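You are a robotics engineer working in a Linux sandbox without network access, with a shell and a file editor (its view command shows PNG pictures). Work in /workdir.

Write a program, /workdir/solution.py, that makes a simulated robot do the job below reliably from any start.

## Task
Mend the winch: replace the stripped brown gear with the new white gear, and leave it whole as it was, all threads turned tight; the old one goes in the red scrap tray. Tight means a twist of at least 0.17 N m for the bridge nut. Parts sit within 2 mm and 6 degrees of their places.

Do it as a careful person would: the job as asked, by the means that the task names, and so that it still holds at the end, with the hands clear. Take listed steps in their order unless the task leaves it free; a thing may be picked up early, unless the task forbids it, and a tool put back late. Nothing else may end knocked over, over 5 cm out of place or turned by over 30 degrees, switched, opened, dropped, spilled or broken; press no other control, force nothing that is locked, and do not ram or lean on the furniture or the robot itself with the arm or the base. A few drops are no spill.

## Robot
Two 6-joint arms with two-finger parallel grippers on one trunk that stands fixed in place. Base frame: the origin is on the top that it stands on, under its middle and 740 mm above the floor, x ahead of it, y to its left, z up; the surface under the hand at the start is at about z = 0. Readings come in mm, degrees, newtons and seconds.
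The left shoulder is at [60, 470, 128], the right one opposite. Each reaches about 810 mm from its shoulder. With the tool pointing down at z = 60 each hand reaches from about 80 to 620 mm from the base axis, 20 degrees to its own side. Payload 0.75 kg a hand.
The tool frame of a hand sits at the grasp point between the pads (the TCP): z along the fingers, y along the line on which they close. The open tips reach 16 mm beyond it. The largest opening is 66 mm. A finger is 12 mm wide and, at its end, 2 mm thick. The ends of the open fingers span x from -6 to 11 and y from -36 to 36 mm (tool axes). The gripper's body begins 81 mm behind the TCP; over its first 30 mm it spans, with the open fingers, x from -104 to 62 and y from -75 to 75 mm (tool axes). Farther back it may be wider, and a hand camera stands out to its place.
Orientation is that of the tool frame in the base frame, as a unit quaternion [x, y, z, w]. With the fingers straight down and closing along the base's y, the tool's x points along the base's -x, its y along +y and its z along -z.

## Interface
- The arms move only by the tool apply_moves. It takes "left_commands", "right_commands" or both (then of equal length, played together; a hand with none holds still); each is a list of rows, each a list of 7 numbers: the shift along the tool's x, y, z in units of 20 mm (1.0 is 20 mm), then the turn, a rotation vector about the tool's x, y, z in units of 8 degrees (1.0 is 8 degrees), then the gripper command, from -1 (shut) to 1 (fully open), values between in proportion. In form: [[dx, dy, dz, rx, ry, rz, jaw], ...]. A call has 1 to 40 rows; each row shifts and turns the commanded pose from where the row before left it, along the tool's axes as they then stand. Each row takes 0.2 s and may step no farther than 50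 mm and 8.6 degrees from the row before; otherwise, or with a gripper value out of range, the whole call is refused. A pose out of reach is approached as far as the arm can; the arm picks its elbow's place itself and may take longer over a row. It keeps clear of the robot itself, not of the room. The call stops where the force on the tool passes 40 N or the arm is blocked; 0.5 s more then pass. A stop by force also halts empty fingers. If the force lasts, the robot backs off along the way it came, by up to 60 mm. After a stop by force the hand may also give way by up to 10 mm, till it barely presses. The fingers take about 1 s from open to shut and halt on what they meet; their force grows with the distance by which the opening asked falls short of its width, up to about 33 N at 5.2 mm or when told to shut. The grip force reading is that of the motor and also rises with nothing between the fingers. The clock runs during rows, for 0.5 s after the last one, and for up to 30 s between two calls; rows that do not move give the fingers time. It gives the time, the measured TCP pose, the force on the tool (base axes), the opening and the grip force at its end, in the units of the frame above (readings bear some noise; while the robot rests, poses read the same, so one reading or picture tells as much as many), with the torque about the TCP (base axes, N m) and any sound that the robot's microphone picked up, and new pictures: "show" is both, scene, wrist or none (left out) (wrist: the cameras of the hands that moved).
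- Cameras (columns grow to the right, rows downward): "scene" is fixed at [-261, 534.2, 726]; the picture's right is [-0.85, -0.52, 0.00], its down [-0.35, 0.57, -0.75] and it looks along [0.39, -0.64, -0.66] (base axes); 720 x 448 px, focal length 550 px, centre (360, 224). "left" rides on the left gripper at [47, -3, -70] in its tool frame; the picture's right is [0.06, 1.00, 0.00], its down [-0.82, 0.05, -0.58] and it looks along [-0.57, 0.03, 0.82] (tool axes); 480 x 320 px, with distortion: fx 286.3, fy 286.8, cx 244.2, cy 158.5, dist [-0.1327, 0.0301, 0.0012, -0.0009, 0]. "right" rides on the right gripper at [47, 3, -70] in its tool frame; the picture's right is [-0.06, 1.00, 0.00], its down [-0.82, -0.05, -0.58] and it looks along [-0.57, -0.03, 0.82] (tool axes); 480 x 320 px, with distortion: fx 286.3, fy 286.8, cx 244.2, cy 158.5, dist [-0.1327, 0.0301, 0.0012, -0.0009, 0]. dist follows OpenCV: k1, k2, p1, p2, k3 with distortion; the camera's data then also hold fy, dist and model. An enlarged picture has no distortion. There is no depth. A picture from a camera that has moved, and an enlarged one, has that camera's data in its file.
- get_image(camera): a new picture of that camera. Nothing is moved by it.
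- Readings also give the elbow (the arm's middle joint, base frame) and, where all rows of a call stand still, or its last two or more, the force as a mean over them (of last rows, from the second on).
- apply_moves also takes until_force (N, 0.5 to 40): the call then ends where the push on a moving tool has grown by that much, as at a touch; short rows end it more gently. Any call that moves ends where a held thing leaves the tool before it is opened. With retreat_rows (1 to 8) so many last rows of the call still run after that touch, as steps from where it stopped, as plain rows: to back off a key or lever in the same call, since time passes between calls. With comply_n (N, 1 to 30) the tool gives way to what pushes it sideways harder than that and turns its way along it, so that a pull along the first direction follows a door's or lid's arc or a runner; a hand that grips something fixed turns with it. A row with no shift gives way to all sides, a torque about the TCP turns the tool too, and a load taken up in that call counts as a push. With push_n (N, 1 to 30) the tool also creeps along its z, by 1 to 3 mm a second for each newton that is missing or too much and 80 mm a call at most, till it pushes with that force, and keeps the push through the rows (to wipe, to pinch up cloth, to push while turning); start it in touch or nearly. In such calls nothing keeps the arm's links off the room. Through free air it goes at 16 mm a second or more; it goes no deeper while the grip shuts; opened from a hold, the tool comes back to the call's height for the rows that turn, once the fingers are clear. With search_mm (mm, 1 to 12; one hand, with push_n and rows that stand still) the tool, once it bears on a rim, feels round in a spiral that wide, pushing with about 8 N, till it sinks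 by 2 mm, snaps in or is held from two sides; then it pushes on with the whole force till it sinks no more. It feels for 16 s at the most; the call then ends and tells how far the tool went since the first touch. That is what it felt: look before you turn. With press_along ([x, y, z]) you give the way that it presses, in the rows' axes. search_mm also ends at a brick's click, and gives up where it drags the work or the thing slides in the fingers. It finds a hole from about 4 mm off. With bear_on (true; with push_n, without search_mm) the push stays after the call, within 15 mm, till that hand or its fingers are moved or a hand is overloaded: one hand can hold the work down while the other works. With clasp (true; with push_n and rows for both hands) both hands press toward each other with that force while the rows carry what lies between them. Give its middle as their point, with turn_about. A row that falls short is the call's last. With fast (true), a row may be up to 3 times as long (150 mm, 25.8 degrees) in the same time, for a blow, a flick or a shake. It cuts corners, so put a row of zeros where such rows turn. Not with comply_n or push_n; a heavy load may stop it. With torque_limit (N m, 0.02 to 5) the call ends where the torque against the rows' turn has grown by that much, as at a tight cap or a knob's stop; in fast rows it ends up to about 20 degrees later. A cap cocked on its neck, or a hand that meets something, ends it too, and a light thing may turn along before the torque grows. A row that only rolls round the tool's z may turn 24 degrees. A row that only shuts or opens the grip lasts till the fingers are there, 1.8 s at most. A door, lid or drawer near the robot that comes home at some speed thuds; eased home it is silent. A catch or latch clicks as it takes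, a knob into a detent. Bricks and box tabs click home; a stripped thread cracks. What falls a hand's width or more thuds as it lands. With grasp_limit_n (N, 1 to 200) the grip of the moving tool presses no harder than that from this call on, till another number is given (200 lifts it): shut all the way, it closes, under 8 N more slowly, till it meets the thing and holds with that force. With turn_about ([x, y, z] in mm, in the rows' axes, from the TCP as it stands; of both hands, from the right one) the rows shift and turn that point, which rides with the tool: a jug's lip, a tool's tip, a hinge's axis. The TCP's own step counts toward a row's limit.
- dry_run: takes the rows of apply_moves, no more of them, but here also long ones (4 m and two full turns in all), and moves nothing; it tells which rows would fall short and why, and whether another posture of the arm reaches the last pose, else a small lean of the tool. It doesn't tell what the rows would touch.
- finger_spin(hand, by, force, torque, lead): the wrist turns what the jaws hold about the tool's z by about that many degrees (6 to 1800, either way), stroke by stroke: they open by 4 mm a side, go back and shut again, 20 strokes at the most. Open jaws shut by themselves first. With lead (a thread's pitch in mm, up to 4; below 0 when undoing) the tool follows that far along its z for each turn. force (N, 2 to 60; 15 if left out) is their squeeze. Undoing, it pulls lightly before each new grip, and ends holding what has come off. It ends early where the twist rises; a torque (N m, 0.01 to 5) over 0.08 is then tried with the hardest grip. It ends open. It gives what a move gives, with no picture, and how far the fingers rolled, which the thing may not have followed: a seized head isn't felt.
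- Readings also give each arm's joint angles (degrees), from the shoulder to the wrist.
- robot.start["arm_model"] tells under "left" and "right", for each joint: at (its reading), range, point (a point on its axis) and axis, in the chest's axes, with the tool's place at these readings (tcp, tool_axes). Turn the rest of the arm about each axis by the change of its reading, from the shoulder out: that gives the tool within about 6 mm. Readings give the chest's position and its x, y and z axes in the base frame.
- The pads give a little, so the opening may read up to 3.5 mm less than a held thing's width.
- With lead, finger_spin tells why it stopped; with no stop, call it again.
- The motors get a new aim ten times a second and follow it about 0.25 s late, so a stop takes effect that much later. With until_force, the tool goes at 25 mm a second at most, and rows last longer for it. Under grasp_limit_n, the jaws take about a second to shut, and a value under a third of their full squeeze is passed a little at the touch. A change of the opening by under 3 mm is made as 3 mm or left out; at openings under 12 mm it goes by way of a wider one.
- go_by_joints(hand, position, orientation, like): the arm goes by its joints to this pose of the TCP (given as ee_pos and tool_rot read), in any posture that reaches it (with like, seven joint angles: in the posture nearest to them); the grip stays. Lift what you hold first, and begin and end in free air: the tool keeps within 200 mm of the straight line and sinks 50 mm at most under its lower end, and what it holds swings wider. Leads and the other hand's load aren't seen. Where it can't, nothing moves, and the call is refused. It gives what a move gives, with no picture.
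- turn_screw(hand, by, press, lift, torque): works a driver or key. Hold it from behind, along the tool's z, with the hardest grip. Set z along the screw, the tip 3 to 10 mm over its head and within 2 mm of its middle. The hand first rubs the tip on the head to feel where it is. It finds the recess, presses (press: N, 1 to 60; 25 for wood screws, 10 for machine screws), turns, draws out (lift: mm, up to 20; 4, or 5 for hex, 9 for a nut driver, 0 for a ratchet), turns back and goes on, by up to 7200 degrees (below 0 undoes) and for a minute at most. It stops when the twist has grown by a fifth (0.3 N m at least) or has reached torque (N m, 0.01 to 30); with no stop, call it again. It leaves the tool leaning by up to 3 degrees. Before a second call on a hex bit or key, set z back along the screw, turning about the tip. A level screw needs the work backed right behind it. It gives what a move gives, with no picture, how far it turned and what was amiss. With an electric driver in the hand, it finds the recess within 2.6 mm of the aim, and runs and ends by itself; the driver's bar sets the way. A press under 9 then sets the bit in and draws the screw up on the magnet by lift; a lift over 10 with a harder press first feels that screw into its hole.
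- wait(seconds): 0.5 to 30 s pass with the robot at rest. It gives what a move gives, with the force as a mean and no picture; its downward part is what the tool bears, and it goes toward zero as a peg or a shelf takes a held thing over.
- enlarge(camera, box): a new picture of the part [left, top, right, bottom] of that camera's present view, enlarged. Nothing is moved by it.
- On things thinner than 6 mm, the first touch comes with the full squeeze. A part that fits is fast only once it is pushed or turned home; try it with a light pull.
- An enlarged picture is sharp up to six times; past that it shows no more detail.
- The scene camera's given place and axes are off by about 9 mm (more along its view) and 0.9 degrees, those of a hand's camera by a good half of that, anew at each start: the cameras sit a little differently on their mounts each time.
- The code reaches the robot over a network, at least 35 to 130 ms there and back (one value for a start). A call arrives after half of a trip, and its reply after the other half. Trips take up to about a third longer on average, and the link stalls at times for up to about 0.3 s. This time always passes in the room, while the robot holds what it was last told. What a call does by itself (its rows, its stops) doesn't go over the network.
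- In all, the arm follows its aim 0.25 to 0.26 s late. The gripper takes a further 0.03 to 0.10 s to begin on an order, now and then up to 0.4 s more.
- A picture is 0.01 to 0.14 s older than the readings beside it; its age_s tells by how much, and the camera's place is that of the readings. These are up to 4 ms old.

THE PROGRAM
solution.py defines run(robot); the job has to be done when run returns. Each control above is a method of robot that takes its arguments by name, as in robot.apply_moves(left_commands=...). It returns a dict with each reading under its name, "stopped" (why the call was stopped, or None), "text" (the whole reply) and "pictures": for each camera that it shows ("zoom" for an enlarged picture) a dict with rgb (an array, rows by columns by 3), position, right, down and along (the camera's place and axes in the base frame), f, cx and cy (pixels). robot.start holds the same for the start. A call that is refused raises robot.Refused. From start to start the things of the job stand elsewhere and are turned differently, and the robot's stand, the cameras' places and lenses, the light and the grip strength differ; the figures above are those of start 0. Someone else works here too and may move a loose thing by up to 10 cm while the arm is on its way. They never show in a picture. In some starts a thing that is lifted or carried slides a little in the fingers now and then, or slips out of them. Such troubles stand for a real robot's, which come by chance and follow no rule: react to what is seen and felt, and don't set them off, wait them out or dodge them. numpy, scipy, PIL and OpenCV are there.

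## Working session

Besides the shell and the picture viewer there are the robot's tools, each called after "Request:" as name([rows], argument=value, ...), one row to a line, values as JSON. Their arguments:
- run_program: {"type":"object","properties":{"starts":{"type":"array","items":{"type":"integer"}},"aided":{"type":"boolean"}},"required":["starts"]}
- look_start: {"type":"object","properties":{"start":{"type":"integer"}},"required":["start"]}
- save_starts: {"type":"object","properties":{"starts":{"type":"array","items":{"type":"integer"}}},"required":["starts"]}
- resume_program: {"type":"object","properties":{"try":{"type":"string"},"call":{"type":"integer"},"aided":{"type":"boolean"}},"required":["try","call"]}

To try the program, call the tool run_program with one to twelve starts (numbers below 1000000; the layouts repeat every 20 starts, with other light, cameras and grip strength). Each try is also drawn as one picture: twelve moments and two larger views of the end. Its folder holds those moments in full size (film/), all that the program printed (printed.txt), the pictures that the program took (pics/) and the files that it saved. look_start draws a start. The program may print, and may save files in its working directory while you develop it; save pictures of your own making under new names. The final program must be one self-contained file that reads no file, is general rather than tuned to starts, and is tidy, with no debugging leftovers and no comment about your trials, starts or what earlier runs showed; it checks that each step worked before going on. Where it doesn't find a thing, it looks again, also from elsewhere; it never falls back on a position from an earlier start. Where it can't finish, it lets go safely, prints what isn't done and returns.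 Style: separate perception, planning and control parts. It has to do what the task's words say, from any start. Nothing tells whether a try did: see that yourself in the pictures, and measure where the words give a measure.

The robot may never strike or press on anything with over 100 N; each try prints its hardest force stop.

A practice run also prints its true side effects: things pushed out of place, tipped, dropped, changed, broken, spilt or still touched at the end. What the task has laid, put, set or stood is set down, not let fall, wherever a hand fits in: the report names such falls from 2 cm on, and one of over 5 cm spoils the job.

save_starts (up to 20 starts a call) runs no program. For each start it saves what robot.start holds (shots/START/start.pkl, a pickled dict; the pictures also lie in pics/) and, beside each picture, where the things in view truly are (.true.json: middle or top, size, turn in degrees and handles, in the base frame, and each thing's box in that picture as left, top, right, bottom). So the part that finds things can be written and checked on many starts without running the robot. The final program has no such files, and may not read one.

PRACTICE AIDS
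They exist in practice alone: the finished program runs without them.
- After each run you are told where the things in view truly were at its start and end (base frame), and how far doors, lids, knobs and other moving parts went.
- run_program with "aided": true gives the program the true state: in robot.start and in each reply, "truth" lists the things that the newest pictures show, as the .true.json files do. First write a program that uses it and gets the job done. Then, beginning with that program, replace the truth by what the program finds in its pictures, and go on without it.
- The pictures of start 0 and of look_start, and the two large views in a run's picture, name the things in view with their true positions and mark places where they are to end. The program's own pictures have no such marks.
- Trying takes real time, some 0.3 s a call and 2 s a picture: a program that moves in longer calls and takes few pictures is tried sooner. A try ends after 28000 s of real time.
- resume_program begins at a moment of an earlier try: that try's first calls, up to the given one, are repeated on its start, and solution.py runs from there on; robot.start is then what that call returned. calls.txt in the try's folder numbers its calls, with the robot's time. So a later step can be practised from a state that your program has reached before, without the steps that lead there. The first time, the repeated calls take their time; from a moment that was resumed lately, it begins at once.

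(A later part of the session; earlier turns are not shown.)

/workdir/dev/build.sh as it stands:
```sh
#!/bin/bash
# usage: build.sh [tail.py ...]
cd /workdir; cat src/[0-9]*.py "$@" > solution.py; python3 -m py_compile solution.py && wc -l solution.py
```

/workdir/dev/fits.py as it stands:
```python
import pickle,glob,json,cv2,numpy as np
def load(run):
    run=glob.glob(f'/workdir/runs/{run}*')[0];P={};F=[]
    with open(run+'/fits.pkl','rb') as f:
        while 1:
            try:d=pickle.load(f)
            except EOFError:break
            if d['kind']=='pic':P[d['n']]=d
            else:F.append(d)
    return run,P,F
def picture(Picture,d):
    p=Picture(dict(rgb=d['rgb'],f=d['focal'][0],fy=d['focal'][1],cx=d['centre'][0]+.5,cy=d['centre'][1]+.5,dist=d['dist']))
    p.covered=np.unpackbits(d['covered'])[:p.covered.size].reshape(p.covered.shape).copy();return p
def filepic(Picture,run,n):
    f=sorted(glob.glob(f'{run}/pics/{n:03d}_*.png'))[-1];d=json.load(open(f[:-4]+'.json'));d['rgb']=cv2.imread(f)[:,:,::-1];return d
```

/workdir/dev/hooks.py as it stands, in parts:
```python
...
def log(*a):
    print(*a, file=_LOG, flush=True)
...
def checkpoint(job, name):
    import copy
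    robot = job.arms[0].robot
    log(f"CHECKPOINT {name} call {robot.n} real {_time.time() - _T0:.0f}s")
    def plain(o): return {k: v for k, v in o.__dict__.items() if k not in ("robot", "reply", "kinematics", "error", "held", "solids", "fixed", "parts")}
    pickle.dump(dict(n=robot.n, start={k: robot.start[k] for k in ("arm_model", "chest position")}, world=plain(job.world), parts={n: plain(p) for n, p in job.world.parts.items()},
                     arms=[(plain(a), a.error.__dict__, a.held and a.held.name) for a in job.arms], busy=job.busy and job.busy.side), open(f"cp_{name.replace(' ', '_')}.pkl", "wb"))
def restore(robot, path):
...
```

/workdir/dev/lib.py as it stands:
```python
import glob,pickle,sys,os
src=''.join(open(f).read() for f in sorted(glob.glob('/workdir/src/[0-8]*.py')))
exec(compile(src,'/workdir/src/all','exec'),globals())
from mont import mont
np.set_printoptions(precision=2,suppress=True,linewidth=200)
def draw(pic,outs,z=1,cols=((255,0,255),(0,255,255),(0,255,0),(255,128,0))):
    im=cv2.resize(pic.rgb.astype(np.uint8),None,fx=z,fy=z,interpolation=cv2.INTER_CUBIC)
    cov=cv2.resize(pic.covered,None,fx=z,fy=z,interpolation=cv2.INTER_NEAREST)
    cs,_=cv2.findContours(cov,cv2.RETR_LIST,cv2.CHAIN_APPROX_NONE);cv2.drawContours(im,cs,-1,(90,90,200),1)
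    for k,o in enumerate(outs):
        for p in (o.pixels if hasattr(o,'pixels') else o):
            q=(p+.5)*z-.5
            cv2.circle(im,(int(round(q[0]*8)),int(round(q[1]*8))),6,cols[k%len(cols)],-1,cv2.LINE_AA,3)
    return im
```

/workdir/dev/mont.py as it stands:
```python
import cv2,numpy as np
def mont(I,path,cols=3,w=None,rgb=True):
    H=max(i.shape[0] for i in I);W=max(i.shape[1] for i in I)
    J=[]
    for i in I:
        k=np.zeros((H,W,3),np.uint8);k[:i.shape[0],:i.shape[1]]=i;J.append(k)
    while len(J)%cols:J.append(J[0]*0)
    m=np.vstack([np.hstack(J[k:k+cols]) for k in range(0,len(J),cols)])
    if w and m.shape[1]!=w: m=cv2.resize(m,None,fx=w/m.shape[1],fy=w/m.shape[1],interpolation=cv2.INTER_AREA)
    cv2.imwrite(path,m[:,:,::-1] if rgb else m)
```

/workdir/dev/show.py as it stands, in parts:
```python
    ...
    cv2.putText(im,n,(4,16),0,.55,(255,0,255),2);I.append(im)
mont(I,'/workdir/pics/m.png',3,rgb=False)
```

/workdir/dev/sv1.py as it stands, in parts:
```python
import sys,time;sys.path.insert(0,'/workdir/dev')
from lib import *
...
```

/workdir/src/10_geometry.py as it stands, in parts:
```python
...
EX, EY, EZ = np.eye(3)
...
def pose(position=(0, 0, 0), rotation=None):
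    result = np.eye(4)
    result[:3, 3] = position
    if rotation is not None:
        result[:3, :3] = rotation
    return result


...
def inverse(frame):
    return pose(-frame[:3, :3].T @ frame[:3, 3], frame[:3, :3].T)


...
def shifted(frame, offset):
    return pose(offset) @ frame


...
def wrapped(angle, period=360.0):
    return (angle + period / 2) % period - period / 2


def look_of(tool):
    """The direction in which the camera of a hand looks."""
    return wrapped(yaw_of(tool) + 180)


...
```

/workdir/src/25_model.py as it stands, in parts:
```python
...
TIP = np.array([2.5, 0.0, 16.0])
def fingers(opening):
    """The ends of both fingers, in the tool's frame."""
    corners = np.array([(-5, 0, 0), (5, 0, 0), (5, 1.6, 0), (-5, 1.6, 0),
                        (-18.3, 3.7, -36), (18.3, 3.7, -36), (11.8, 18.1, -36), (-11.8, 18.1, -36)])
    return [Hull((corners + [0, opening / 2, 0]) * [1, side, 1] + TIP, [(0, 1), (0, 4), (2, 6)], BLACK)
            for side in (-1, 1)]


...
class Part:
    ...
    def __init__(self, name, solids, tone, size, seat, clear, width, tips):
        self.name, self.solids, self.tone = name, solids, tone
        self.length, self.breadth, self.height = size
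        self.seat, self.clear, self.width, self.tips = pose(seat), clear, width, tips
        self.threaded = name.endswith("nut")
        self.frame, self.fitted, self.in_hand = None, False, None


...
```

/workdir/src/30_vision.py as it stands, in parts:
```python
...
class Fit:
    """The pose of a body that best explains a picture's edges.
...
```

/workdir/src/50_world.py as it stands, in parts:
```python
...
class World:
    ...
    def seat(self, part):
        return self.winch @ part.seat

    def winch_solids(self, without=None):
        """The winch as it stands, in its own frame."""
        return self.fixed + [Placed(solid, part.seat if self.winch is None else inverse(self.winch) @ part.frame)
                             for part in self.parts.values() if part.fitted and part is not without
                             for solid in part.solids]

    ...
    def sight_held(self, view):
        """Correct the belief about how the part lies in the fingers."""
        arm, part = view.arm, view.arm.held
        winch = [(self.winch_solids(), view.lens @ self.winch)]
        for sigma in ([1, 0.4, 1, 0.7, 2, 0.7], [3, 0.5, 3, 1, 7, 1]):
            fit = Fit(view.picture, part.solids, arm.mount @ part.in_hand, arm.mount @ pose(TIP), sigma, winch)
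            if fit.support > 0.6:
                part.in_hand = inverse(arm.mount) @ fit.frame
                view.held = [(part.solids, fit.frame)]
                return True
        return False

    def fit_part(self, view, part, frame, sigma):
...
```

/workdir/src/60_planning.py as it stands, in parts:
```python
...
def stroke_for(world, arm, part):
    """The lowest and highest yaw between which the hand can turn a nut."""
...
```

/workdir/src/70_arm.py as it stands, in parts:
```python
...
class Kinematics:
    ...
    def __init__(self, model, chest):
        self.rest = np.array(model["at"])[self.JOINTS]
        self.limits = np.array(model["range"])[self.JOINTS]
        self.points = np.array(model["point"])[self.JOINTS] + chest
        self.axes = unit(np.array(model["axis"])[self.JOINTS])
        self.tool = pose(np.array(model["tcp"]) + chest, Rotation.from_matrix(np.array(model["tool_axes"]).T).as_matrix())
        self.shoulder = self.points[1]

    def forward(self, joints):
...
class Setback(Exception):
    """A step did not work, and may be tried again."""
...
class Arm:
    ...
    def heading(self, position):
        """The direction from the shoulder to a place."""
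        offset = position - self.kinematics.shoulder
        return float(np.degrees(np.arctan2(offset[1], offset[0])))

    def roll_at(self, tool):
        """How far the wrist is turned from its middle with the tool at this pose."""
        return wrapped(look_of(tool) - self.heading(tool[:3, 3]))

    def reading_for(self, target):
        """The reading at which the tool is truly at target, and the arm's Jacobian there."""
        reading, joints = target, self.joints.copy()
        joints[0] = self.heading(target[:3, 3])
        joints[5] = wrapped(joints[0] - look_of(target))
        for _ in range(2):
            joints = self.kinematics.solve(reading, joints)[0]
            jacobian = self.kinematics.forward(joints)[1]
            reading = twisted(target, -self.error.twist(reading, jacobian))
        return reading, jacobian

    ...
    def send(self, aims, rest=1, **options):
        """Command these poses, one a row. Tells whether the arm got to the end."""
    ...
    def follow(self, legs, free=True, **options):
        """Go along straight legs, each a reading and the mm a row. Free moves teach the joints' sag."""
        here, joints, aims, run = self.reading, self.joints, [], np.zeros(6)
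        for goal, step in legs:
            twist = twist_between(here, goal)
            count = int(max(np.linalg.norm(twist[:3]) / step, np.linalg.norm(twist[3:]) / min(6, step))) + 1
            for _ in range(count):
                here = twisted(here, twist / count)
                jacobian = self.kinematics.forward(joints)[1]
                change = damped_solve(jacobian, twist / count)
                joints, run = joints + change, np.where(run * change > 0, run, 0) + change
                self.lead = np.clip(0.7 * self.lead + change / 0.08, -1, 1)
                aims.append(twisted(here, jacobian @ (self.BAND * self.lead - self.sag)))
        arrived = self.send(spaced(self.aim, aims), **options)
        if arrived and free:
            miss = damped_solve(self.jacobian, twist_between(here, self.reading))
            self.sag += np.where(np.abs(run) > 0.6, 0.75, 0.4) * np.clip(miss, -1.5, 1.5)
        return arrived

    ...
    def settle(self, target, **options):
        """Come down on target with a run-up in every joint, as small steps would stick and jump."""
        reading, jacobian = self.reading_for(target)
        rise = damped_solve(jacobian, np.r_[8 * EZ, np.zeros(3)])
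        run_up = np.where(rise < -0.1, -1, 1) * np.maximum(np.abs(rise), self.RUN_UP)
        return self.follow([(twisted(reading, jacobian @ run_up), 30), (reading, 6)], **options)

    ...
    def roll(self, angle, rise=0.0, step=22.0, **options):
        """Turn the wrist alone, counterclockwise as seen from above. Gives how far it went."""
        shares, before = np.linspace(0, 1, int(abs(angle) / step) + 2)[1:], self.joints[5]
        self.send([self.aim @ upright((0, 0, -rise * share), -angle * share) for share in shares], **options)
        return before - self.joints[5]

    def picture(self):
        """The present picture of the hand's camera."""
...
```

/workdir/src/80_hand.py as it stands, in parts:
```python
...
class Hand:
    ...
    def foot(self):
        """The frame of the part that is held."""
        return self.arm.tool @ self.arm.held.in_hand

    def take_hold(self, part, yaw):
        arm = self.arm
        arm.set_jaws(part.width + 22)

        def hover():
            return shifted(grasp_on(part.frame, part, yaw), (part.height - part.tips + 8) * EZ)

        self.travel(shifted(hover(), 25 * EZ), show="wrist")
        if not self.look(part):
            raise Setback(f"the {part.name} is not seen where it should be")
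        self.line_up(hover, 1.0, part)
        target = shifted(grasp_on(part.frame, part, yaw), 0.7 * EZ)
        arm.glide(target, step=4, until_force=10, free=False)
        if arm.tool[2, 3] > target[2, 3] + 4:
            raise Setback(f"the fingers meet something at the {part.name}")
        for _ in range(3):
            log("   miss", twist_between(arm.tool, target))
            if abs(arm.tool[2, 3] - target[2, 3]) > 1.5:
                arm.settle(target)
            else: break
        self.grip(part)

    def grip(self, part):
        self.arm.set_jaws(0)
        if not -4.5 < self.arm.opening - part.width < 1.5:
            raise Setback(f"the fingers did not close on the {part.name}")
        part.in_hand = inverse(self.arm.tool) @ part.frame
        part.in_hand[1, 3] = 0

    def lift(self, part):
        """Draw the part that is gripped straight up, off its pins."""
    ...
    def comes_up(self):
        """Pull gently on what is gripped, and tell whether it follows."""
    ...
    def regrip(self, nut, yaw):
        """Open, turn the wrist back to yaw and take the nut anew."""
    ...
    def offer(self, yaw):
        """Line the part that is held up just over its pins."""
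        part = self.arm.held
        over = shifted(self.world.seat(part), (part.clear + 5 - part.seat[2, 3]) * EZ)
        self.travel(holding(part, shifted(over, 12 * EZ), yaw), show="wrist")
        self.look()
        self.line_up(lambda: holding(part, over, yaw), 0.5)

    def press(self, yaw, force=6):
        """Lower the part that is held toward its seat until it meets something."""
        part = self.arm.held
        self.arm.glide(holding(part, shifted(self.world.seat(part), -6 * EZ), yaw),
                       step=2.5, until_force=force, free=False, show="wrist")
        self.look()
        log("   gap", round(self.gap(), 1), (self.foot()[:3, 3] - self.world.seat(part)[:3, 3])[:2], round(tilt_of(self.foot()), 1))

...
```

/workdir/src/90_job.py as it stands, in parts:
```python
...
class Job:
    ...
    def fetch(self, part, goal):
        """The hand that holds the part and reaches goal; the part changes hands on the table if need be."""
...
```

```bash
cd /workdir/runs; awk '/put_on white/{f=1} f' 017_start21/log.txt | grep -v "^==.*take_hold" | awk '/== offer/{g=1} /CHECKPOINT/{g=0} g' | sed 's/ sd \[.*//; s/ M \[[^]]*\]//' | cut -c1-170
```

```text
== offer 
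      TRUTH white gear [183.0, -59.0, 108.0] 36.0 1
  [442] r tool [188.2 -57.1 128.2] tilt [-1.2  0.4] yaw 90.4 lag [ 0.9 -3.7 -2.5 -0.4  0.1 -0.6] F [0.3 0.9 2.7] w 12.8 33.0 
    fit#55 sight_held n=71 sup=0.85 [-0.1 -0.2  0.5 -0.1  0.8  0. ]
    fit#55 sight_winch n=117 sup=0.90 [-0.3 -0.5  0.5  0.4 -0.   0.1]
      TRUTH white gear [186.0, -59.0, 103.0] 36.0 1
  [444] r tool [191.2 -57.2 123.1] tilt [-0.9  0.4] yaw 90.5 lag [-1.4 -1.7 -1.5 -0.9  0.4 -0.1] F [ 0.  -0.4  2.6] w 12.8 32.9 
    fit#56 sight_held n=71 sup=0.87 [ 0.  -0.   0.  -0.1 -0.   0. ]
    fit#56 sight_winch n=122 sup=0.90 [ 0.  -0.2 -0.2  0.1 -0.1  0.2]
   lineup [-0.7 -0.6  0.6] [ 0.5 -0.4  0.1]
      TRUTH white gear [185.0, -60.0, 102.0] 36.0 1
  [445] r tool [190.7 -57.7 122.1] tilt [-0.5  0.2] yaw 90.6 lag [-1.2 -1.6 -3.  -0.8  0.5  0. ] F [0.2 2.7 2.9] w 12.8 32.7 
    fit#57 sight_held n=71 sup=0.87 [-0.   0.   0.  -0.   0.1 -0. ]
    fit#57 sight_winch n=125 sup=0.90 [ 0.   0.1  0.1  0.3 -0.   0.1]
   lineup [-0.3 -0.1  1.8] [ 0.2 -0.2 -0.1]
== press 
      TRUTH white gear [185.0, -60.0, 58.0] 36.0 0
  [450] r tool [189.8 -57.4  77.7] tilt [-0. -0.] yaw 90.8 lag [ 1.2 -2.1  9.8 -0.6  0.3  0.4] F [-0.7  0.  -1.4] w 12.8 32.5 stopped in row 21 (right hand): the force on
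    fit#58 sight_held n=71 sup=0.86 [ 0.4 -0.1 -0.9  0.1 -0.1  0. ]
    fit#58 sight_winch n=215 sup=0.88 [-0.6  0.4 -0.1  0.3 -0.2  0.1]
   gap 7.3 [0.4 0.1] 0.2
  [451] r tool [190.2 -58.1  78.2] tilt [-0.4  0.2] yaw 90.7 lag [-0.2 -0.3  2.4 -0.2  0.1  0. ] F [ 0.4  0.1 -0.2] w 12.8 33.6 
      TRUTH white gear [185.0, -60.0, 58.0] 44.0 0
  [452] r tool [190.3 -58.2  78.2] tilt [-0.5  0.2] yaw 98.3 lag [-0.2 -0.5  2.4 -0.3  0.  -0.4] F [-0.2  3.2  0.4] w 12.8 32.5 
== press  
      TRUTH white gear [185.0, -60.0, 54.0] 38.0 0
  [454] r tool [190.3 -57.1  73.7] tilt [-0.2 -0.2] yaw 97.8 lag [ 2.1 -2.4  6.6 -0.6 -0.1 -0.2] F [ 0.7 -2.8  6.8] w 12.4 32.8 
    fit#59 sight_held n=71 sup=0.86 [ 0.3 -0.1  0.  -0.5  0.3  0. ]
    fit#59 sight_winch n=219 sup=0.87 [ 0.   0.1  0.   0.2 -0.1 -0.1]
   gap 3.1 [0.4 0.2] 0.3
      TRUTH white gear [185.0, -60.0, 53.0] 38.0 0
  [455] r tool [190.4 -57.1  72.9] tilt [-0.3 -0.2] yaw 97.9 lag [ 2.2 -2.3  7.8 -0.6 -0.1 -0.2] F [ 1.5 -3.1  8. ] w 12.4 32.8 
      TRUTH white gear [185.0, -60.0, 51.0] 38.0 0
  [457] r tool [190.7 -55.8  71.3] tilt [ 0.2 -0.5] yaw 82.3 lag [ 2.7 -1.1  6.1 -0.1 -0.3  0.2] F [ 2.3 -0.1  4.8] w 12.8 33.1 
== press  
  [458] r tool [190.7 -55.8  71.1] tilt [ 0.2 -0.5] yaw 82.3 lag [ 2.4 -1.3  3.9 -0.5 -0.  -0.5] F [0.3 1.2 2.5] w 12.8 32.7 
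    fit#60 sight_held n=72 sup=0.88 [ 1.1  0.1  0.3  0.2  1.6 -0. ]
    fit#60 sight_winch n=215 sup=0.84 [ 0.   0.1  0.1 -0.1 -0.  -0. ]
   gap 0.1 [0.5 0. ] 1.2
== let_go
  [460] r tool [190.2 -55.2  71. ] tilt [ 0.3 -0.6] yaw 82.4 lag [ 2.  -0.6  3.9 -0.5 -0.1 -0.4] F [0.5 1.2 2.6] w 33.8 0.0 
  [462] r tool [189.4 -53.2 105.2] tilt [ 0.4 -0.7] yaw 82.2 lag [-0.9 -3.7 -9.  -2.1  0.6 -0.2] F [ 1.6  0.9 -4.9] w 33.8 0.1 
    fit#61 sight_winch n=394 sup=0.91 [ 0.2  0.2  0.  -0.1  0.  -0.2]
== offer 
      TRUTH green gear [186.0, -95.0, 113.0] -85.0 1
  [482] r tool [190.5 -94.2 135.6] tilt [-0.4 -1.5] yaw 90.2 lag [ 1.3  0.1  7.1  0.2  0.1 -0.8] F [1.7 0.4 4. ] w 12.8 33.3 
    fit#66 sight_held n=74 sup=0.84 [-0.5 -0.2  0.2  0.1  3.2  0. ]
    fit#66 sight_winch n=131 sup=0.93 [-0.3  0.8 -0.6 -0.5 -0.2 -0.1]
      TRUTH green gear [186.0, -100.0, 99.0] -85.0 3
  [483] r tool [ 190.7 -100.1  122.2] tilt [ 2.4 -1.1] yaw 90.3 lag [-2.   1.   6.   0.   0.1 -0.3] F [-1.5  0.9  2.9] w 12.8 33.1 
    fit#67 sight_held n=71 sup=0.87 [ 0.   0.  -0.1 -0.1  0.8 -0. ]
    fit#67 sight_winch n=185 sup=0.90 [ 0.2  0.5  0.2 -0.3 -0.1  0. ]
   lineup [-0.4 -0.   1.1] [ 0.9 -0.   0.2]
      TRUTH green gear [185.0, -101.0, 99.0] -85.0 4
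  [485] r tool [ 189.8 -101.7  122.3] tilt [ 3. -1.] yaw 90.3 lag [-2.5 -0.   5.3 -0.3  0.2 -0.4] F [-0.7 -0.3  1.4] w 12.8 33.8 
    fit#68 sight_held n=71 sup=0.85 [-0.1 -0.   0.2  0.1  0.1  0. ]
    fit#68 sight_winch n=199 sup=0.87 [ 0.3  0.2  0.2 -0.3 -0.1 -0.1]
   lineup [0.6 1.1 1.1] [ 0.5 -0.   0.1]
      TRUTH green gear [186.0, -101.0, 101.0] -85.0 4
  [487] r tool [ 190.9 -101.6  123.6] tilt [ 3.6 -1.4] yaw 90.5 lag [-1.8 -0.4  5.7 -0.1 -0.2 -0.3] F [-0.8 -0.6  3.9] w 12.8 33.1 
    fit#69 sight_held n=71 sup=0.83 [ 0.   0.  -0.  -0.   0.5 -0. ]
    fit#69 sight_winch n=176 sup=0.91 [-0.  -0.1  0.1 -0.1 -0.2  0. ]
   lineup [-0.9  0.7 -0.2] [ 0.4  0.3 -0. ]
      TRUTH green gear [184.0, -100.0, 101.0] -85.0 5
  [488] r tool [ 189.  -100.9  123.6] tilt [ 3.9 -1. ] yaw 90.7 lag [-3.2  0.   5.9 -0.2 -0.1 -0.1] F [ 0.1 -0.8  3.8] w 12.8 33.2 
    fit#70 sight_held n=72 sup=0.81 [-0.  -0.   0.1  0.1 -0.1  0. ]
    fit#70 sight_winch n=178 sup=0.90 [-0.1  0.3  0.2 -0.3 -0.1  0. ]
   lineup [ 1.2 -0.3 -0.1] [-0.1  0.  -0.2]
      TRUTH green gear [185.0, -100.0, 100.0] -85.0 5
  [490] r tool [ 189.5 -100.9  122.8] tilt [ 3.9 -1. ] yaw 90.4 lag [-3.6  0.2  5.2 -0.2 -0.1 -0.3] F [-1.3 -0.5  2.9] w 12.8 33.2 
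    fit#71 sight_held n=72 sup=0.79 [ 0.   0.  -0.1 -0.  -0.1  0. ]
    fit#71 sight_winch n=177 sup=0.92 [-0.1  0.3  0.  -0.3 -0.1 -0. ]
   lineup [ 0.7 -0.2  0.6] [-0.1 -0.1  0.1]
== press 
      TRUTH green gear [185.0, -100.0, 56.0] -83.0 1
  [495] r tool [190.1 -99.6  79.4] tilt [ 4.2 -1.1] yaw 90.2 lag [-0.8  1.6  9.5  0.1 -0.2 -0.6] F [-2.5 -3.9 -1.3] w 12.8 32.7 stopped in row 21 (right hand): the force 
    fit#72 sight_held n=67 sup=0.82 [ 0.3 -0.  -0.4  0.3  3.4 -0. ]
    fit#72 sight_winch n=309 sup=0.85 [-0.2  0.3  0.3  0.1 -0.1  0. ]
   gap -1.6 [ 0.3 -0.3] 3.0
== let_go
      TRUTH green gear [185.0, -100.0, 56.0] -83.0 0
  [497] r tool [190.7 -99.4  79.1] tilt [ 4.3 -1.2] yaw 90.2 lag [ 0.4  0.5  0.   0.2 -0.2 -0. ] F [1.1 3.5 0.4] w 33.7 0.1 
  [498] r tool [190.8 -97.8  97.9] tilt [ 4.6 -1.2] yaw 90.4 lag [-2.8 -1.8 -7.  -1.2  0.2  0.3] F [-1.2  1.  -4.9] w 33.7 0.0 
    fit#73 sight_winch n=465 sup=0.89 [ 0.   0.5 -0.2 -0.  -0.1  0.1]
== offer 
      TRUTH red gear [183.0, -138.0, 103.0] -93.0 2
  [517] r tool [ 189.  -137.6  108.7] tilt [2.5 1.2] yaw 90.2 lag [ 1.5  1.9  3.8  0.7 -0.6 -0.7] F [ 1.1 -0.6  3.7] w 21.1 33.0 
    fit#79 sight_held n=93 sup=0.71 [-0.2 -0.1  0.2  0.2 -0.1  0. ]
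    fit#79 sight_winch n=251 sup=0.91 [ 0.   0.  -0.  -0.1  0.1  0. ]
      TRUTH red gear [185.0, -141.0, 90.0] -92.0 2
  [519] r tool [ 191.3 -140.1   95.3] tilt [1.9 1.3] yaw 90.6 lag [-1.5  2.7  2.9  0.7 -0.1 -0.2] F [-0.3  1.6  2.7] w 21.1 33.3 
    fit#80 sight_held n=94 sup=0.66 [-0.   0.   0.  -0.   0.1 -0. ]
    fit#80 sight_winch n=289 sup=0.90 [ 0.  -0.2 -0.2  0.2 -0.2  0. ]
   lineup [0.2 0.5 0.6] [ 0.2 -0.4 -0.1]
  [520] r tool [ 191.3 -139.6   95.2] tilt [2.  1.1] yaw 90.6 lag [-1.5  2.7  2.3  0.7 -0.  -0.1] F [-1.1  2.1  3.5] w 21.1 32.7 
    fit#81 sight_held n=96 sup=0.68 [ 0.1 -0.   0.1 -0.1  0.3  0. ]
    fit#81 sight_winch n=288 sup=0.92 [-0.1  0.1 -0.2  0.1 -0.2 -0.1]
   lineup [0.  0.2 0.8] [ 0.3 -0.2 -0.1]
== press 
      TRUTH red gear [185.0, -140.0, 72.0] -92.0 1
  [523] r tool [ 191.1 -139.4   77.2] tilt [2.  1.2] yaw 90.3 lag [ 1.1  2.1  8.   0.3 -0.  -0.4] F [-0.7 -1.1 -0.8] w 20.9 33.0 stopped in row 11 (right hand): the force
    fit#82 sight_held n=92 sup=0.72 [ 0.1  0.  -0.3 -0.3  1.2  0. ]
    fit#82 sight_winch n=317 sup=0.87 [-0.4  0.2 -0.1  0.1 -0.1 -0.2]
   gap -0.0 [ 0.  -0.5] 1.6
== let_go
      TRUTH red gear [185.0, -140.0, 72.0] -92.0 0
  [524] r tool [ 192.  -139.7   77.6] tilt [2.  1.2] yaw 90.6 lag [ 0.5 -0.2  0.3  0.  -0.   0.2] F [-0.2 -2.   0. ] w 41.9 0.1 
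  [527] r tool [ 192.5 -140.1  122.6] tilt [1.5 1.1] yaw 90.8 lag [-1.3 -1.  -6.8 -0.9  0.2  0.6] F [ 0.4  0.1 -5.4] w 41.9 0.0 
    fit#83 sight_winch n=648 sup=0.89 [-0.1  0.2  0.1  0.1 -0.2 -0.1]
== offer 
      TRUTH bearing bridge [187.0, -101.0, 115.0] -90.0 1
  [545] r tool [ 192.3 -100.   129.1] tilt [-0.6 -0.1] yaw 90.2 lag [ 0.6 -0.4  3.8  0.3  0.   0.2] F [-0.1  0.5  2.7] w 29.3 33.0 
    fit#89 sight_held n=150 sup=0.97 [-0.   0.  -0.1  0.   0.1 -0. ]
    fit#89 sight_winch n=85 sup=0.92 [ 1.6 -0.8  0.5  0.1  1.   0.1]
      TRUTH bearing bridge [189.0, -101.0, 100.0] -91.0 0
  [547] r tool [194.5 -99.9 114.6] tilt [-0.2 -0.1] yaw 90.0 lag [-1.5  0.6  2.5  0.4 -0.1 -0. ] F [-1.3 -0.5  1.7] w 29.3 33.3 
    fit#90 sight_held n=149 sup=0.96 [ 0.  0. -0.  0.  0.  0.]
    fit#90 sight_winch n=85 sup=0.93 [ 1.6 -0.3  0.1 -0.1  0.9  0. ]
   lineup [-3.6  1.5  0.7] [0.3 0.8 0.6]
      TRUTH bearing bridge [187.0, -100.0, 101.0] -90.0 0
  [549] r tool [192.1 -98.2 115.7] tilt [0.1 0.6] yaw 90.6 lag [-1.2  1.   2.8  0.4  0.   0.1] F [0.2 0.6 2.8] w 29.3 33.0 
    fit#91 sight_held n=149 sup=0.97 [-0.  0. -0.  0.  0.  0.]
    fit#91 sight_winch n=85 sup=0.87 [ 0.5 -0.2  0.4  0.2  0.5  0.1]
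   lineup [-1.3 -0.  -0.1] [ 0.1  0.1 -0. ]
      TRUTH bearing bridge [186.0, -99.0, 101.0] -90.0 1
  [550] r tool [191.2 -97.2 115.7] tilt [0.1 0.4] yaw 90.4 lag [-1.1  2.2  3.   0.4 -0.1 -0. ] F [0.2 1.7 2.3] w 29.3 32.8 
    fit#92 sight_held n=149 sup=0.97 [-0.  -0.   0.1  0.  -0.  -0. ]
    fit#92 sight_winch n=77 sup=0.88 [ 1.1 -0.3  0.4  0.1  0.6 -0. ]
   lineup [-0.3 -1.2 -0.1] [-0.   0.2  0.1]
      TRUTH bearing bridge [185.0, -101.0, 100.0] -90.0 1
  [552] r tool [190.  -99.1 114.5] tilt [0.1 0.9] yaw 90.6 lag [-2.1  1.1  2.   0.5  0.2  0. ] F [-0.2  1.5  2.6] w 29.3 33.2 
    fit#93 sight_held n=149 sup=0.98 [-0.  -0.  -0.   0.1  0.  -0. ]
    fit#93 sight_winch n=76 sup=0.86 [ 0.4 -0.4  0.2  0.2  0.5  0.1]
   lineup [0.9 0.8 1. ] [-0.  -0.2 -0. ]
      TRUTH bearing bridge [185.0, -100.0, 102.0] -90.0 1
  [554] r tool [190.3 -98.7 115.8] tilt [-0.2  0.6] yaw 90.6 lag [-2.5  0.9  2.5  0.2 -0.1  0.1] F [-1.  -1.2  1.9] w 29.3 33.6 
    fit#94 sight_held n=150 sup=0.99 [-0.  0.  0.  0. -0.  0.]
    fit#94 sight_winch n=79 sup=0.90 [ 0.8 -0.8  0.2  0.1  0.5  0.1]
   lineup [ 0.6  0.4 -0.3] [0.3 0.2 0. ]
== press 
      TRUTH bearing bridge [185.0, -100.0, 83.0] -90.0 4
  [556] r tool [189.8 -98.5  97.4] tilt [-0.1  0.9] yaw 90.5 lag [-0.7  0.1 16.2 -0.1 -0.1 -0. ] F [-3.  -4.7 -4.3] w 29.3 33.1 stopped in row 11 (right hand): the force 
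    fit#95 sight_held n=141 sup=0.96 [ 0.4 -0.  -0.2  0.1  3.7  0. ]
    fit#95 sight_winch n=111 sup=0.86 [-0.1 -0.1  0.4  0.1  0.4  0.1]
   gap 7.8 [-0.8 -0.7] 3.8
== press  
      TRUTH red gear [185.0, -140.0, 72.0] -93.0 0
      TRUTH bearing bridge [185.0, -99.0, 82.0] -90.0 4
  [558] r tool [190.7 -98.2  96.4] tilt [3.  0.8] yaw 90.6 lag [-1.4  1.   9.1 -1.6 -0.1  0.2] F [-1.6 -0.7 -0.2] w 29.3 33.3 stopped in row 6 (right hand): the force on 
    fit#96 sight_held n=144 sup=0.97 [ 0.2 -0.  -0.2 -0.   3.2  0.1]
    fit#96 sight_winch n=109 sup=0.84 [ 0.4 -0.   0.1  0.1  0.3  0. ]
   gap 6.9 [-0.3  0.2] 4.0
== press  
      TRUTH bearing bridge [185.0, -100.0, 76.0] -90.0 2
  [560] r tool [190.9 -99.5  90.2] tilt [8.3 0.9] yaw 90.6 lag [-1.3  0.4  2.9  0.6  0.1  0.1] F [0.  4.4 6.9] w 29.3 33.1 
    fit#97 sight_held n=135 sup=0.97 [ 0.3  0.  -0.2 -0.   1.5  0. ]
    fit#97 sight_winch n=116 sup=0.82 [ 0.1  0.  -0.4  0.2 -0.2  0. ]
   gap 1.2 [-0.2  0.1] 0.2
== let_go
      TRUTH bearing bridge [185.0, -100.0, 76.0] -90.0 0
  [562] r tool [192.9 -98.8  90.4] tilt [8.7 0.9] yaw 90.6 lag [0.8 1.1 2.9 1.1 0.1 0.2] F [0.7 4.  2.9] w 50.2 0.0 
  [563] r tool [193.9 -99.9 111.6] tilt [9.7 1.1] yaw 90.3 lag [-1.7 -3.3 -7.  -0.   0.7  0.2] F [-0.6  0.2 -6. ] w 50.2 0.0 
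    fit#98 sight_winch n=342 sup=0.90 [-0.1  0.6  0.   0.1 -0.4 -0.1]
```

```bash
cd /workdir; python3 - <<'EOF'
def sub(p,a,b):
    s=open(p).read();assert a in s,(p,a);open(p,'w').write(s.replace(a,b))
sub('src/70_arm.py','''        self.shoulder = self.points[1]
''','''        self.shoulder, self.sense = self.points[1], np.sign(self.axes[0, 2])
''')
sub('src/70_arm.py','''        joints[0] = self.heading(target[:3, 3])
        joints[5] = wrapped(joints[0] - look_of(target))
''','''        joints[[0, 5]] = self.kinematics.sense * np.array([self.heading(target[:3, 3]), -self.roll_at(target)])
''')
sub('src/70_arm.py','return before - self.joints[5]','return self.kinematics.sense * (before - self.joints[5])')
EOF
cat > dev/ov.py <<'EOF'
import sys;sys.path.insert(0,'/workdir/dev')
from lib import *
from fits import *
run,P,F=load(sys.argv[1]);I=[];box=[int(v) for v in sys.argv[2].split(',')];z=int(sys.argv[3])
for n in map(int,sys.argv[4:]):
    p=picture(Picture,P[n]);fs=[f for f in F if f['n']==n]
    im=draw(p,[f['pixels'] for f in fs],z);im=im[box[1]*z:box[3]*z,box[0]*z:box[2]*z].copy();cv2.putText(im,str(n),(4,16),0,.55,(255,0,255),2);I.append(im)
mont(I,'/workdir/pics/m.png',max(1,1500//I[0].shape[1]))
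EOF
python3 dev/ov.py 017_start21 110,0,370,220 2 57 65 71 81 && echo ok; python3 -c "
import pickle;st=pickle.load(open('/workdir/shots/0/start.pkl','rb'))
for s in('left','right'):print(st['arm_model'][s]['axis'],st['arm_model'][s]['range'])"
```

```text
ok
[[0.0, 0.0, -1.0], [0.8927, 0.4506, 0.0], [0.0, 0.0, 0.0], [0.8927, 0.4506, 0.0], [-0.4039, 0.8002, -0.4432], [0.8929, 0.4503, -0.0007], [0.0107, -0.0195, 0.9998]] [[-175.0, 175.0], [-104.0, 70.0], [0.0, 0.0], [2.0, 178.0], [-175.0, 175.0], [-105.0, 126.0], [-175.0, 175.0]]
[[0.0, 0.0, 1.0], [-0.6224, 0.7827, 0.0], [0.0, 0.0, 0.0], [-0.6224, 0.7827, 0.0], [0.7806, 0.6207, 0.0737], [-0.6224, 0.7827, 0.0], [-0.0161, -0.0128, -0.9998]] [[-175.0, 175.0], [-104.0, 70.0], [0.0, 0.0], [2.0, 178.0], [-175.0, 175.0], [-105.0, 126.0], [-175.0, 175.0]]
```

View /workdir/pics/m.png

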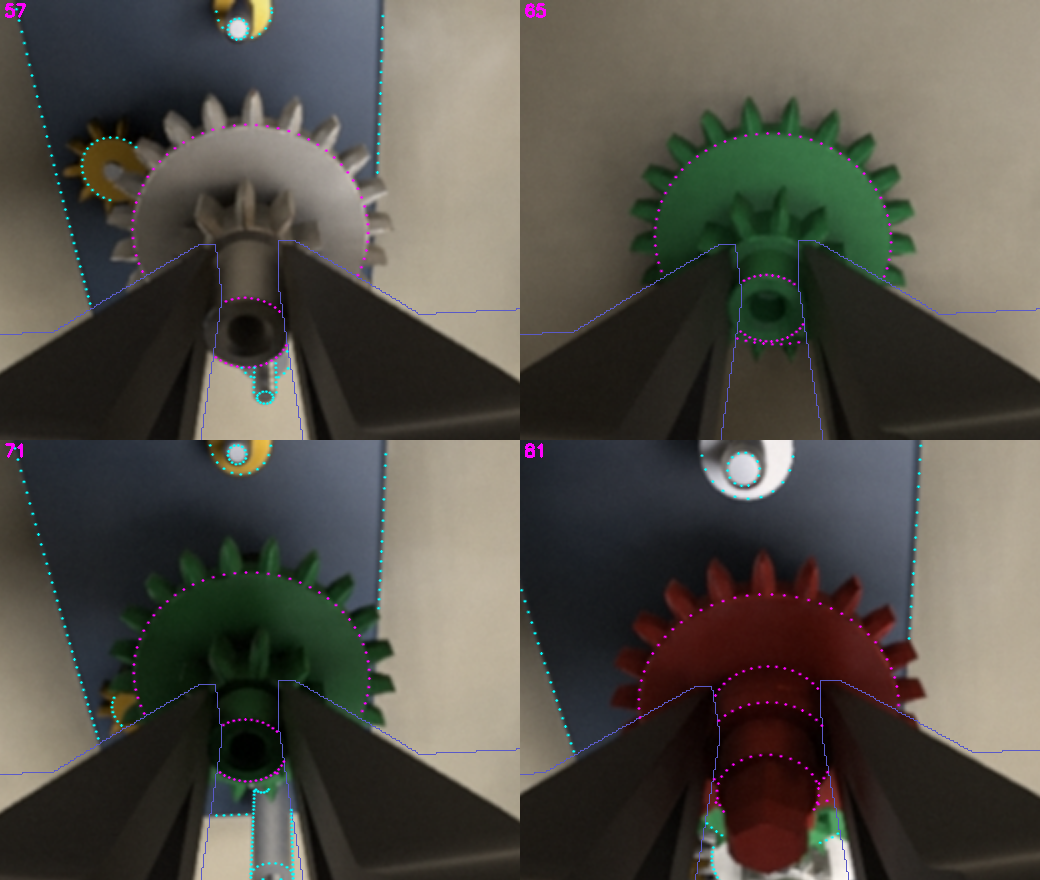

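```bash
cd /workdir; python3 - <<'EOF'
def sub(p,a,b):
    s=open(p).read();assert a in s,(p,a);open(p,'w').write(s.replace(a,b))
sub('src/50_world.py','''        """Correct the belief about how the part lies in the fingers."""
        arm, part = view.arm, view.arm.held
        winch = [(self.winch_solids(), view.lens @ self.winch)]
        for sigma in ([1, 0.4, 1, 0.7, 2, 0.7], [3, 0.5, 3, 1, 7, 1]):
            fit = Fit(view.picture, part.solids, arm.mount @ part.in_hand, arm.mount @ pose(TIP), sigma, winch)
            if fit.support > 0.6:
                part.in_hand = inverse(arm.mount) @ fit.frame
                view.held = [(part.solids, fit.frame)]
                return True
        return False
''','''        """Correct the belief about how the part lies in the fingers; only plain evidence shows that it has slid."""
        arm, part = view.arm, view.arm.held
        winch = [(self.winch_solids(), view.lens @ self.winch)]
        fit, slid = (Fit(view.picture, part.solids, arm.mount @ part.gripped, arm.mount @ pose(TIP), sigma, winch)
                     for sigma in ([0.8, 0.3, 0.8, 0.3, 0.3, 0.5], [3, 0.5, 3, 1, 6, 1]))
        if slid.support > max(0.6, fit.support + 0.12):
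            fit, part.gripped = slid, inverse(arm.mount) @ slid.frame
        if fit.support > 0.5:
            part.in_hand = inverse(arm.mount) @ fit.frame
            view.held = [(part.solids, fit.frame)]
        return fit.support > 0.5
''')
sub('src/25_model.py','self.frame, self.fitted, self.in_hand = None, False, None','self.frame, self.fitted, self.gripped, self.in_hand = None, False, None, None')
sub('src/80_hand.py','''        part.in_hand[1, 3] = 0
''','''        part.in_hand[1, 3] = 0
        part.gripped = part.in_hand
''')
sub('src/80_hand.py','''            arm.settle(target)
        self.grip(nut)
''','''            arm.settle(target)
        else:
            raise Setback(f"the hand does not get back to the {nut.name}")
        self.grip(nut)
''')
sub('src/70_arm.py','''            self.sag += np.where(np.abs(run) > 0.6, 0.75, 0.4) * np.clip(miss, -1.5, 1.5)
''','''            self.sag = np.clip(self.sag + np.where(np.abs(run) > 0.6, 0.75, 0.4) * np.clip(miss, -1.5, 1.5), -2, 2)
''')
EOF
grep CHECK runs/017_start21/log.txt | tail -2; tail -3 runs/017_start21/calls.txt | cut -c1-200; head -3 runs/017_start21/calls.txt | cut -c1-200
cat > dev/t_b.py <<'EOF'
def run(robot):
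    job=restore(robot,'/workdir/runs/017_start21/cp_on_bridge.pkl');w=job.world;P=w.parts
    for p in P.values(): p.gripped=p.in_hand
    nut=P['far nut'];hand=job.fetch(nut,w.seat(nut)[:3,3]);arm=hand.arm
    low,high=stroke_for(w,arm,nut)
    hand.offer(high);hand.press(high,4)
    checkpoint(job,'nut touch')
    arm.send([shifted(arm.aim,-3*EZ)])
    for k in range(14):
        nut.frame=hand.foot()
        t=arm.roll(low-high,(low-high)/360,step=8,torque_limit=0.1,show='wrist');log('turned',t)
        if arm.stopped: break
        if k<2 and hand.comes_up(): log('LOOSE');arm.send([shifted(arm.aim,-14*EZ)]);return
        nut.frame=shifted(w.seat(nut),max(0,7-.67*(k+1))*EZ)
        hand.regrip(nut,high)
    checkpoint(job,'nut seated')
    for k in range(30):
        t=arm.roll(-2,rest=2,show='wrist' if k%3==2 else 'none');log('turned',t)
EOF
dev/build.sh dev/hooks.py dev/t_b.py
```

```text
CHECKPOINT on red gear call 237 real 440s
CHECKPOINT on bridge call 256 real 476s
254 560.4 s apply_moves
255 561.7 s apply_moves
256 563.3 s apply_moves
1 4.7 s apply_moves
2 9.9 s apply_moves
3 10.9 s apply_moves
1484 solution.py
```

Request:
resume_program(try="017_start21", call=256, aided=true)

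```text
start 21: the program crashed; ended at 612 s after 21 calls; force stops 0; side effects: winch nut1 is still touched; picture: runs/018_start21/film.png
truly, at the start (base frame, mm): white gear middle [150.0, -312.0, 20.0], turned -54.0 degrees; green gear middle [185.0, -100.0, 56.0], turned -90.0 degrees; red gear middle [185.0, -140.0, 72.0], turned -90.0 degrees; bearing bridge middle [185.0, -100.0, 76.0], turned -90.0 degrees; winch drum middle [185.0, -140.0, 92.0], turned -90.0 degrees; bridge nut middle [185.0, -14.0, 87.0], turned -90.0 degrees; bridge nut middle [185.0, -186.0, 87.0], turned -90.0 degrees; stripped brown gear middle [185.0, -60.0, 51.0], turned -90.0 degrees; scrap tray top [360.0, 175.0, 4.0], turned -55.0 degrees; leaflet middle [453.0, -182.0, 133.0], turned -80.0 degrees; red scrap tray middle [360.0, 175.0, 14.0], turned -55.0 degrees
truly, at the end (base frame, mm): white gear middle [185.0, -60.0, 51.0], turned 38.0 degrees; green gear middle [185.0, -100.0, 56.0], turned -83.0 degrees; red gear middle [185.0, -140.0, 72.0], turned -93.0 degrees; bearing bridge middle [185.0, -100.0, 76.0], turned -90.0 degrees; winch drum middle [64.0, -234.0, 11.0], turned -92.0 degrees; bridge nut middle [61.0, -138.0, 8.0], turned 178.0 degrees; bridge nut middle [185.0, -186.0, 93.0], turned -102.0 degrees; stripped brown gear middle [360.0, 172.0, 24.0], turned 32.0 degrees; scrap tray top [360.0, 175.0, 4.0], turned -55.0 degrees; leaflet middle [453.0, -182.0, 133.0], turned -80.0 degrees; red scrap tray middle [360.0, 175.0, 14.0], turned -55.0 degrees
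Traceback (most recent call last):
  File "solution.py", line 1476, in run
    nut.frame=hand.foot()
              ~~~~~~~~~^^
  File "solution.py", line 1174, in foot
    return self.arm.tool @ self.arm.held.in_hand
                           ^^^^^^^^^^^^^^^^^^^^^
AttributeError: 'NoneType' object has no attribute 'in_hand'
```

```bash
cd /workdir; sed 's/ sd \[.*//' runs/018_start21/log.txt | cut -c1-190 | tail -50
```

```text
    fit#5 <genexpr> n=51 sup=0.82 [-0.1 -0.3  0.3 -0.3 -1.9  0. ]
    fit#5 sight_winch n=0 sup=0.00 [0. 0. 0. 0. 0. 0.]
== offer 
      TRUTH bridge nut1 [189.0, -191.0, 118.0] 140.0 1
  [584] r tool [ 193.4 -189.5  132.2] tilt [-0.6 -2.1] yaw -175.2 lag [ 3.6 -0.6  3.   1.7 -0.1 -0.4] F [1.4 0.1 3.8] M [-0.05  0.16 -0.02] w 23.2 33.3 
    fit#6 <genexpr> n=51 sup=0.88 [-0.4 -0.2  0.4 -0.   0.   0. ]
    fit#6 <genexpr> n=51 sup=0.90 [-0.5 -0.2  0.7  0.   0.4  0. ]
    fit#6 sight_winch n=302 sup=0.89 [ 0.7  0.3 -0.1 -0.2  0.3  0.1]
      TRUTH bridge nut1 [189.0, -188.0, 102.0] 140.0 0
  [586] r tool [ 193.9 -186.   116.4] tilt [-0.6 -1. ] yaw -175.3 lag [ 1.4  0.9  3.   1.8  0.2 -0.4] F [-0.7  1.4  4.1] M [-0.09  0.12 -0.16] w 23.2 32.7 
    fit#7 <genexpr> n=51 sup=0.88 [-0.3 -0.2  0.3  0.   0.1  0. ]
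    fit#7 <genexpr> n=51 sup=0.92 [-0.2 -0.2  0.2  0.2  1.6  0. ]
    fit#7 sight_winch n=278 sup=0.87 [ 0.2  0.5  0.   0.1  0.  -0.1]
   lineup [-2.9  2.3 -1.4] [0.1 0.6 0.5]
      TRUTH bridge nut1 [187.0, -186.0, 102.0] 141.0 1
  [588] r tool [ 191.6 -184.5  115.7] tilt [-0.8 -0.7] yaw -174.6 lag [ 1.2  1.   3.4  1.6  0.  -0.1] F [-0.6  1.9  3.8] M [-0.08  0.12 -0.12] w 23.2 33.3 
    fit#8 <genexpr> n=51 sup=0.82 [-0.3 -0.1  0.3 -0.   0.1  0. ]
    fit#8 <genexpr> n=51 sup=0.84 [ 0.  -0.1 -0.  -0.   1.9  0. ]
    fit#8 sight_winch n=272 sup=0.89 [-0.2 -0.2  0.1  0.   0.  -0. ]
   lineup [-0.8  0.3 -0.7] [ 0.3  0.4 -0.1]
      TRUTH bridge nut1 [186.0, -187.0, 99.0] 140.0 1
  [590] r tool [ 190.7 -185.2  113.5] tilt [-0.6 -0.5] yaw -174.8 lag [ 0.8  0.1  1.8  1.6 -0.  -0.3] F [-0.3  0.4  4.1] M [-0.1   0.08 -0.16] w 23.2 33.0 
    fit#9 <genexpr> n=51 sup=0.82 [-0.3 -0.1  0.3 -0.   0.1  0. ]
    fit#9 <genexpr> n=51 sup=0.84 [-0.  -0.1  0.   0.1  1.9  0. ]
    fit#9 sight_winch n=265 sup=0.89 [-0.2 -0.1  0.1  0.  -0.1  0.1]
   lineup [0.2 1.  1.5] [0.1 0.1 0.1]
      TRUTH bridge nut1 [186.0, -185.0, 101.0] 141.0 1
  [592] r tool [ 190.9 -183.7  115. ] tilt [-0.5 -0.4] yaw -174.5 lag [ 0.8  0.8  2.2  1.7  0.  -0. ] F [-0.3  1.3  2.3] M [ 0.04  0.03 -0.12] w 23.2 33.0 
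    fit#10 <genexpr> n=51 sup=0.82 [-0.3 -0.1  0.3 -0.   0.1  0. ]
    fit#10 <genexpr> n=51 sup=0.86 [ 0.  -0.1 -0.   0.   1.9  0. ]
    fit#10 sight_winch n=272 sup=0.89 [ 0.   0.2 -0.  -0.   0.1  0. ]
   lineup [ 0.2 -0.4 -0.1] [-0.   0.  -0.2]
== press  
      TRUTH bridge nut1 [185.0, -186.0, 93.0] 135.0 0
  [593] r tool [ 190.3 -184.4  108.4] tilt [-0.7 -0.2] yaw -174.6 lag [ 1.7 -0.1 13.7  1.5  0.2  0.4] F [0.5 2.6 1.4] M [-0.17 -0.21 -0.1 ] w 23.6 32.9 stopped in row 5 (right hand): the for
    fit#11 <genexpr> n=53 sup=0.66 [-0.6 -0.2  0.5 -0.   0.1  0. ]
    fit#11 <genexpr> n=52 sup=0.79 [-0.4 -0.2  0.4  0.2  2.7  0. ]
    fit#11 sight_winch n=256 sup=0.89 [-0.4 -0.   0.1 -0.  -0.1 -0.1]
   gap 5.2 [-0.4 -0.2] 2.3
CHECKPOINT nut touch call 270 real 483s
  [594] r tool [ 190.6 -184.3  108.2] tilt [-0.8 -0.3] yaw -174.9 lag [ 0.   0.1  2.9 -0.1 -0.1 -0.3] F [-0.7 -1.2  3.9] M [0.09 0.24 0.06] w 23.4 32.6 
      TRUTH bridge nut1 [185.0, -186.0, 93.0] -102.0 0
  [604] r tool [ 191.3 -183.8  107.5] tilt [-0.9 -0.9] yaw -54.2 lag [ 2.1 -0.6  2.7 -0.1 -0.3  0.4] F [-0.8 -3.3  3. ] M [ 0.25 -0.24  0.16] w 23.4 33.0 
turned -239.0
  [606] r tool [ 191.2 -183.8  107.8] tilt [-1.4 -0.7] yaw -54.6 lag [  2.   -0.6 -10.9  -0.6  -0.    0.1] F [  0.9   0.5 -26.1] M [ 0.43 -0.26  0.16] w 23.4 32.8 
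  [606] r tool [ 191.3 -183.7  107.7] tilt [-1.4 -0.7] yaw -54.6 lag [ 2.1 -0.5  3.  -0.6 -0.   0.1] F [1.1 3.8 5.5] M [-0.32  0.1   0.07] w 23.4 32.9 
  [608] r tool [ 190.8 -182.5  106.7] tilt [-0.8 -0.6] yaw -54.7 lag [ 1.6  0.7  2.   0.   0.  -0.1] F [0.9 3.8 0.7] M [-0.07 -0.04  0.1 ] w 48.4 0.1 
  [611] r tool [ 191.8 -184.5  106. ] tilt [-0.9 -0. ] yaw -174.6 lag [ 1.2 -0.1  1.4 -0.2  0.1 -0.4] F [0.9 3.7 0.6] M [-0.08 -0.09 -0.05] w 48.4 0.0 
   miss [-0.2  0.3  1.8  0.9  0.  -0.1]
  [612] r tool [ 192.2 -184.3  105.9] tilt [-0.9 -0.1] yaw -174.5 lag [ 1.7  0.   0.5 -0.2 -0.  -0.3] F [2.8 4.3 0.9] M [-0.08  0.15  0.12] w 23.2 32.4 
```

```bash
cd /workdir; tail -2 runs/018_start21/calls.txt; cat > dev/t_b.py <<'EOF'
def run(robot):
    job=restore(robot,'/workdir/runs/018_start21/cp_nut_touch.pkl');w=job.world;P=w.parts
    nut=P['far nut'];hand=job.hands[job.busy];arm=hand.arm
    low,high=stroke_for(w,arm,nut)
    arm.send([shifted(arm.aim,-3*EZ)])
    for k in range(14):
        t=arm.roll(low-high,(low-high)/360,step=8,torque_limit=0.1,show='wrist');log('turned',t)
        if arm.stopped: break
        nut.frame=shifted(w.seat(nut),max(0,6-.67*(k+1))*EZ)
        checkpoint(job,f'stroke{k}')
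        hand.regrip(nut,high)
    checkpoint(job,'nut seated')
    for k in range(24):
        t=arm.roll(-2,rest=2,show='wrist' if k%3==2 else 'none');log('turned',t)
EOF
dev/build.sh dev/hooks.py dev/t_b.py
```

```text
276 610.8 s apply_moves
277 612.2 s apply_moves
1480 solution.py
```

Request:
resume_program(try="018_start21", call=270, aided=true)

```text
start 21: the program crashed; ended at 746 s after 39 calls; force stops 0; side effects: none; picture: runs/019_start21/film.png
truly, at the start (base frame, mm): white gear middle [150.0, -312.0, 20.0], turned -54.0 degrees; green gear middle [185.0, -100.0, 56.0], turned -90.0 degrees; red gear middle [185.0, -140.0, 72.0], turned -90.0 degrees; bearing bridge middle [185.0, -100.0, 76.0], turned -90.0 degrees; winch drum middle [185.0, -140.0, 92.0], turned -90.0 degrees; bridge nut middle [185.0, -14.0, 87.0], turned -90.0 degrees; bridge nut middle [185.0, -186.0, 87.0], turned -90.0 degrees; stripped brown gear middle [185.0, -60.0, 51.0], turned -90.0 degrees; scrap tray top [360.0, 175.0, 4.0], turned -55.0 degrees; leaflet middle [453.0, -182.0, 133.0], turned -80.0 degrees; red scrap tray middle [360.0, 175.0, 14.0], turned -55.0 degrees
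truly, at the end (base frame, mm): white gear middle [185.0, -60.0, 51.0], turned 38.0 degrees; green gear middle [185.0, -100.0, 56.0], turned -83.0 degrees; red gear middle [185.0, -140.0, 72.0], turned -93.0 degrees; bearing bridge middle [185.0, -100.0, 76.0], turned -90.0 degrees; winch drum middle [64.0, -234.0, 11.0], turned -92.0 degrees; bridge nut middle [61.0, -138.0, 8.0], turned 178.0 degrees; bridge nut middle [185.0, -186.0, 88.0], turned 141.0 degrees; stripped brown gear middle [360.0, 172.0, 24.0], turned 32.0 degrees; scrap tray top [360.0, 175.0, 4.0], turned -55.0 degrees; leaflet middle [453.0, -182.0, 133.0], turned -80.0 degrees; red scrap tray middle [360.0, 175.0, 14.0], turned -55.0 degrees
Traceback (most recent call last):
  File "solution.py", line 1477, in run
    hand.regrip(nut,high)
    ~~~~~~~~~~~^^^^^^^^^^
  File "solution.py", line 1260, in regrip
    raise Setback(f"the hand does not get back to the {nut.name}")
<run_path>.Setback: the hand does not get back to the far nut
```

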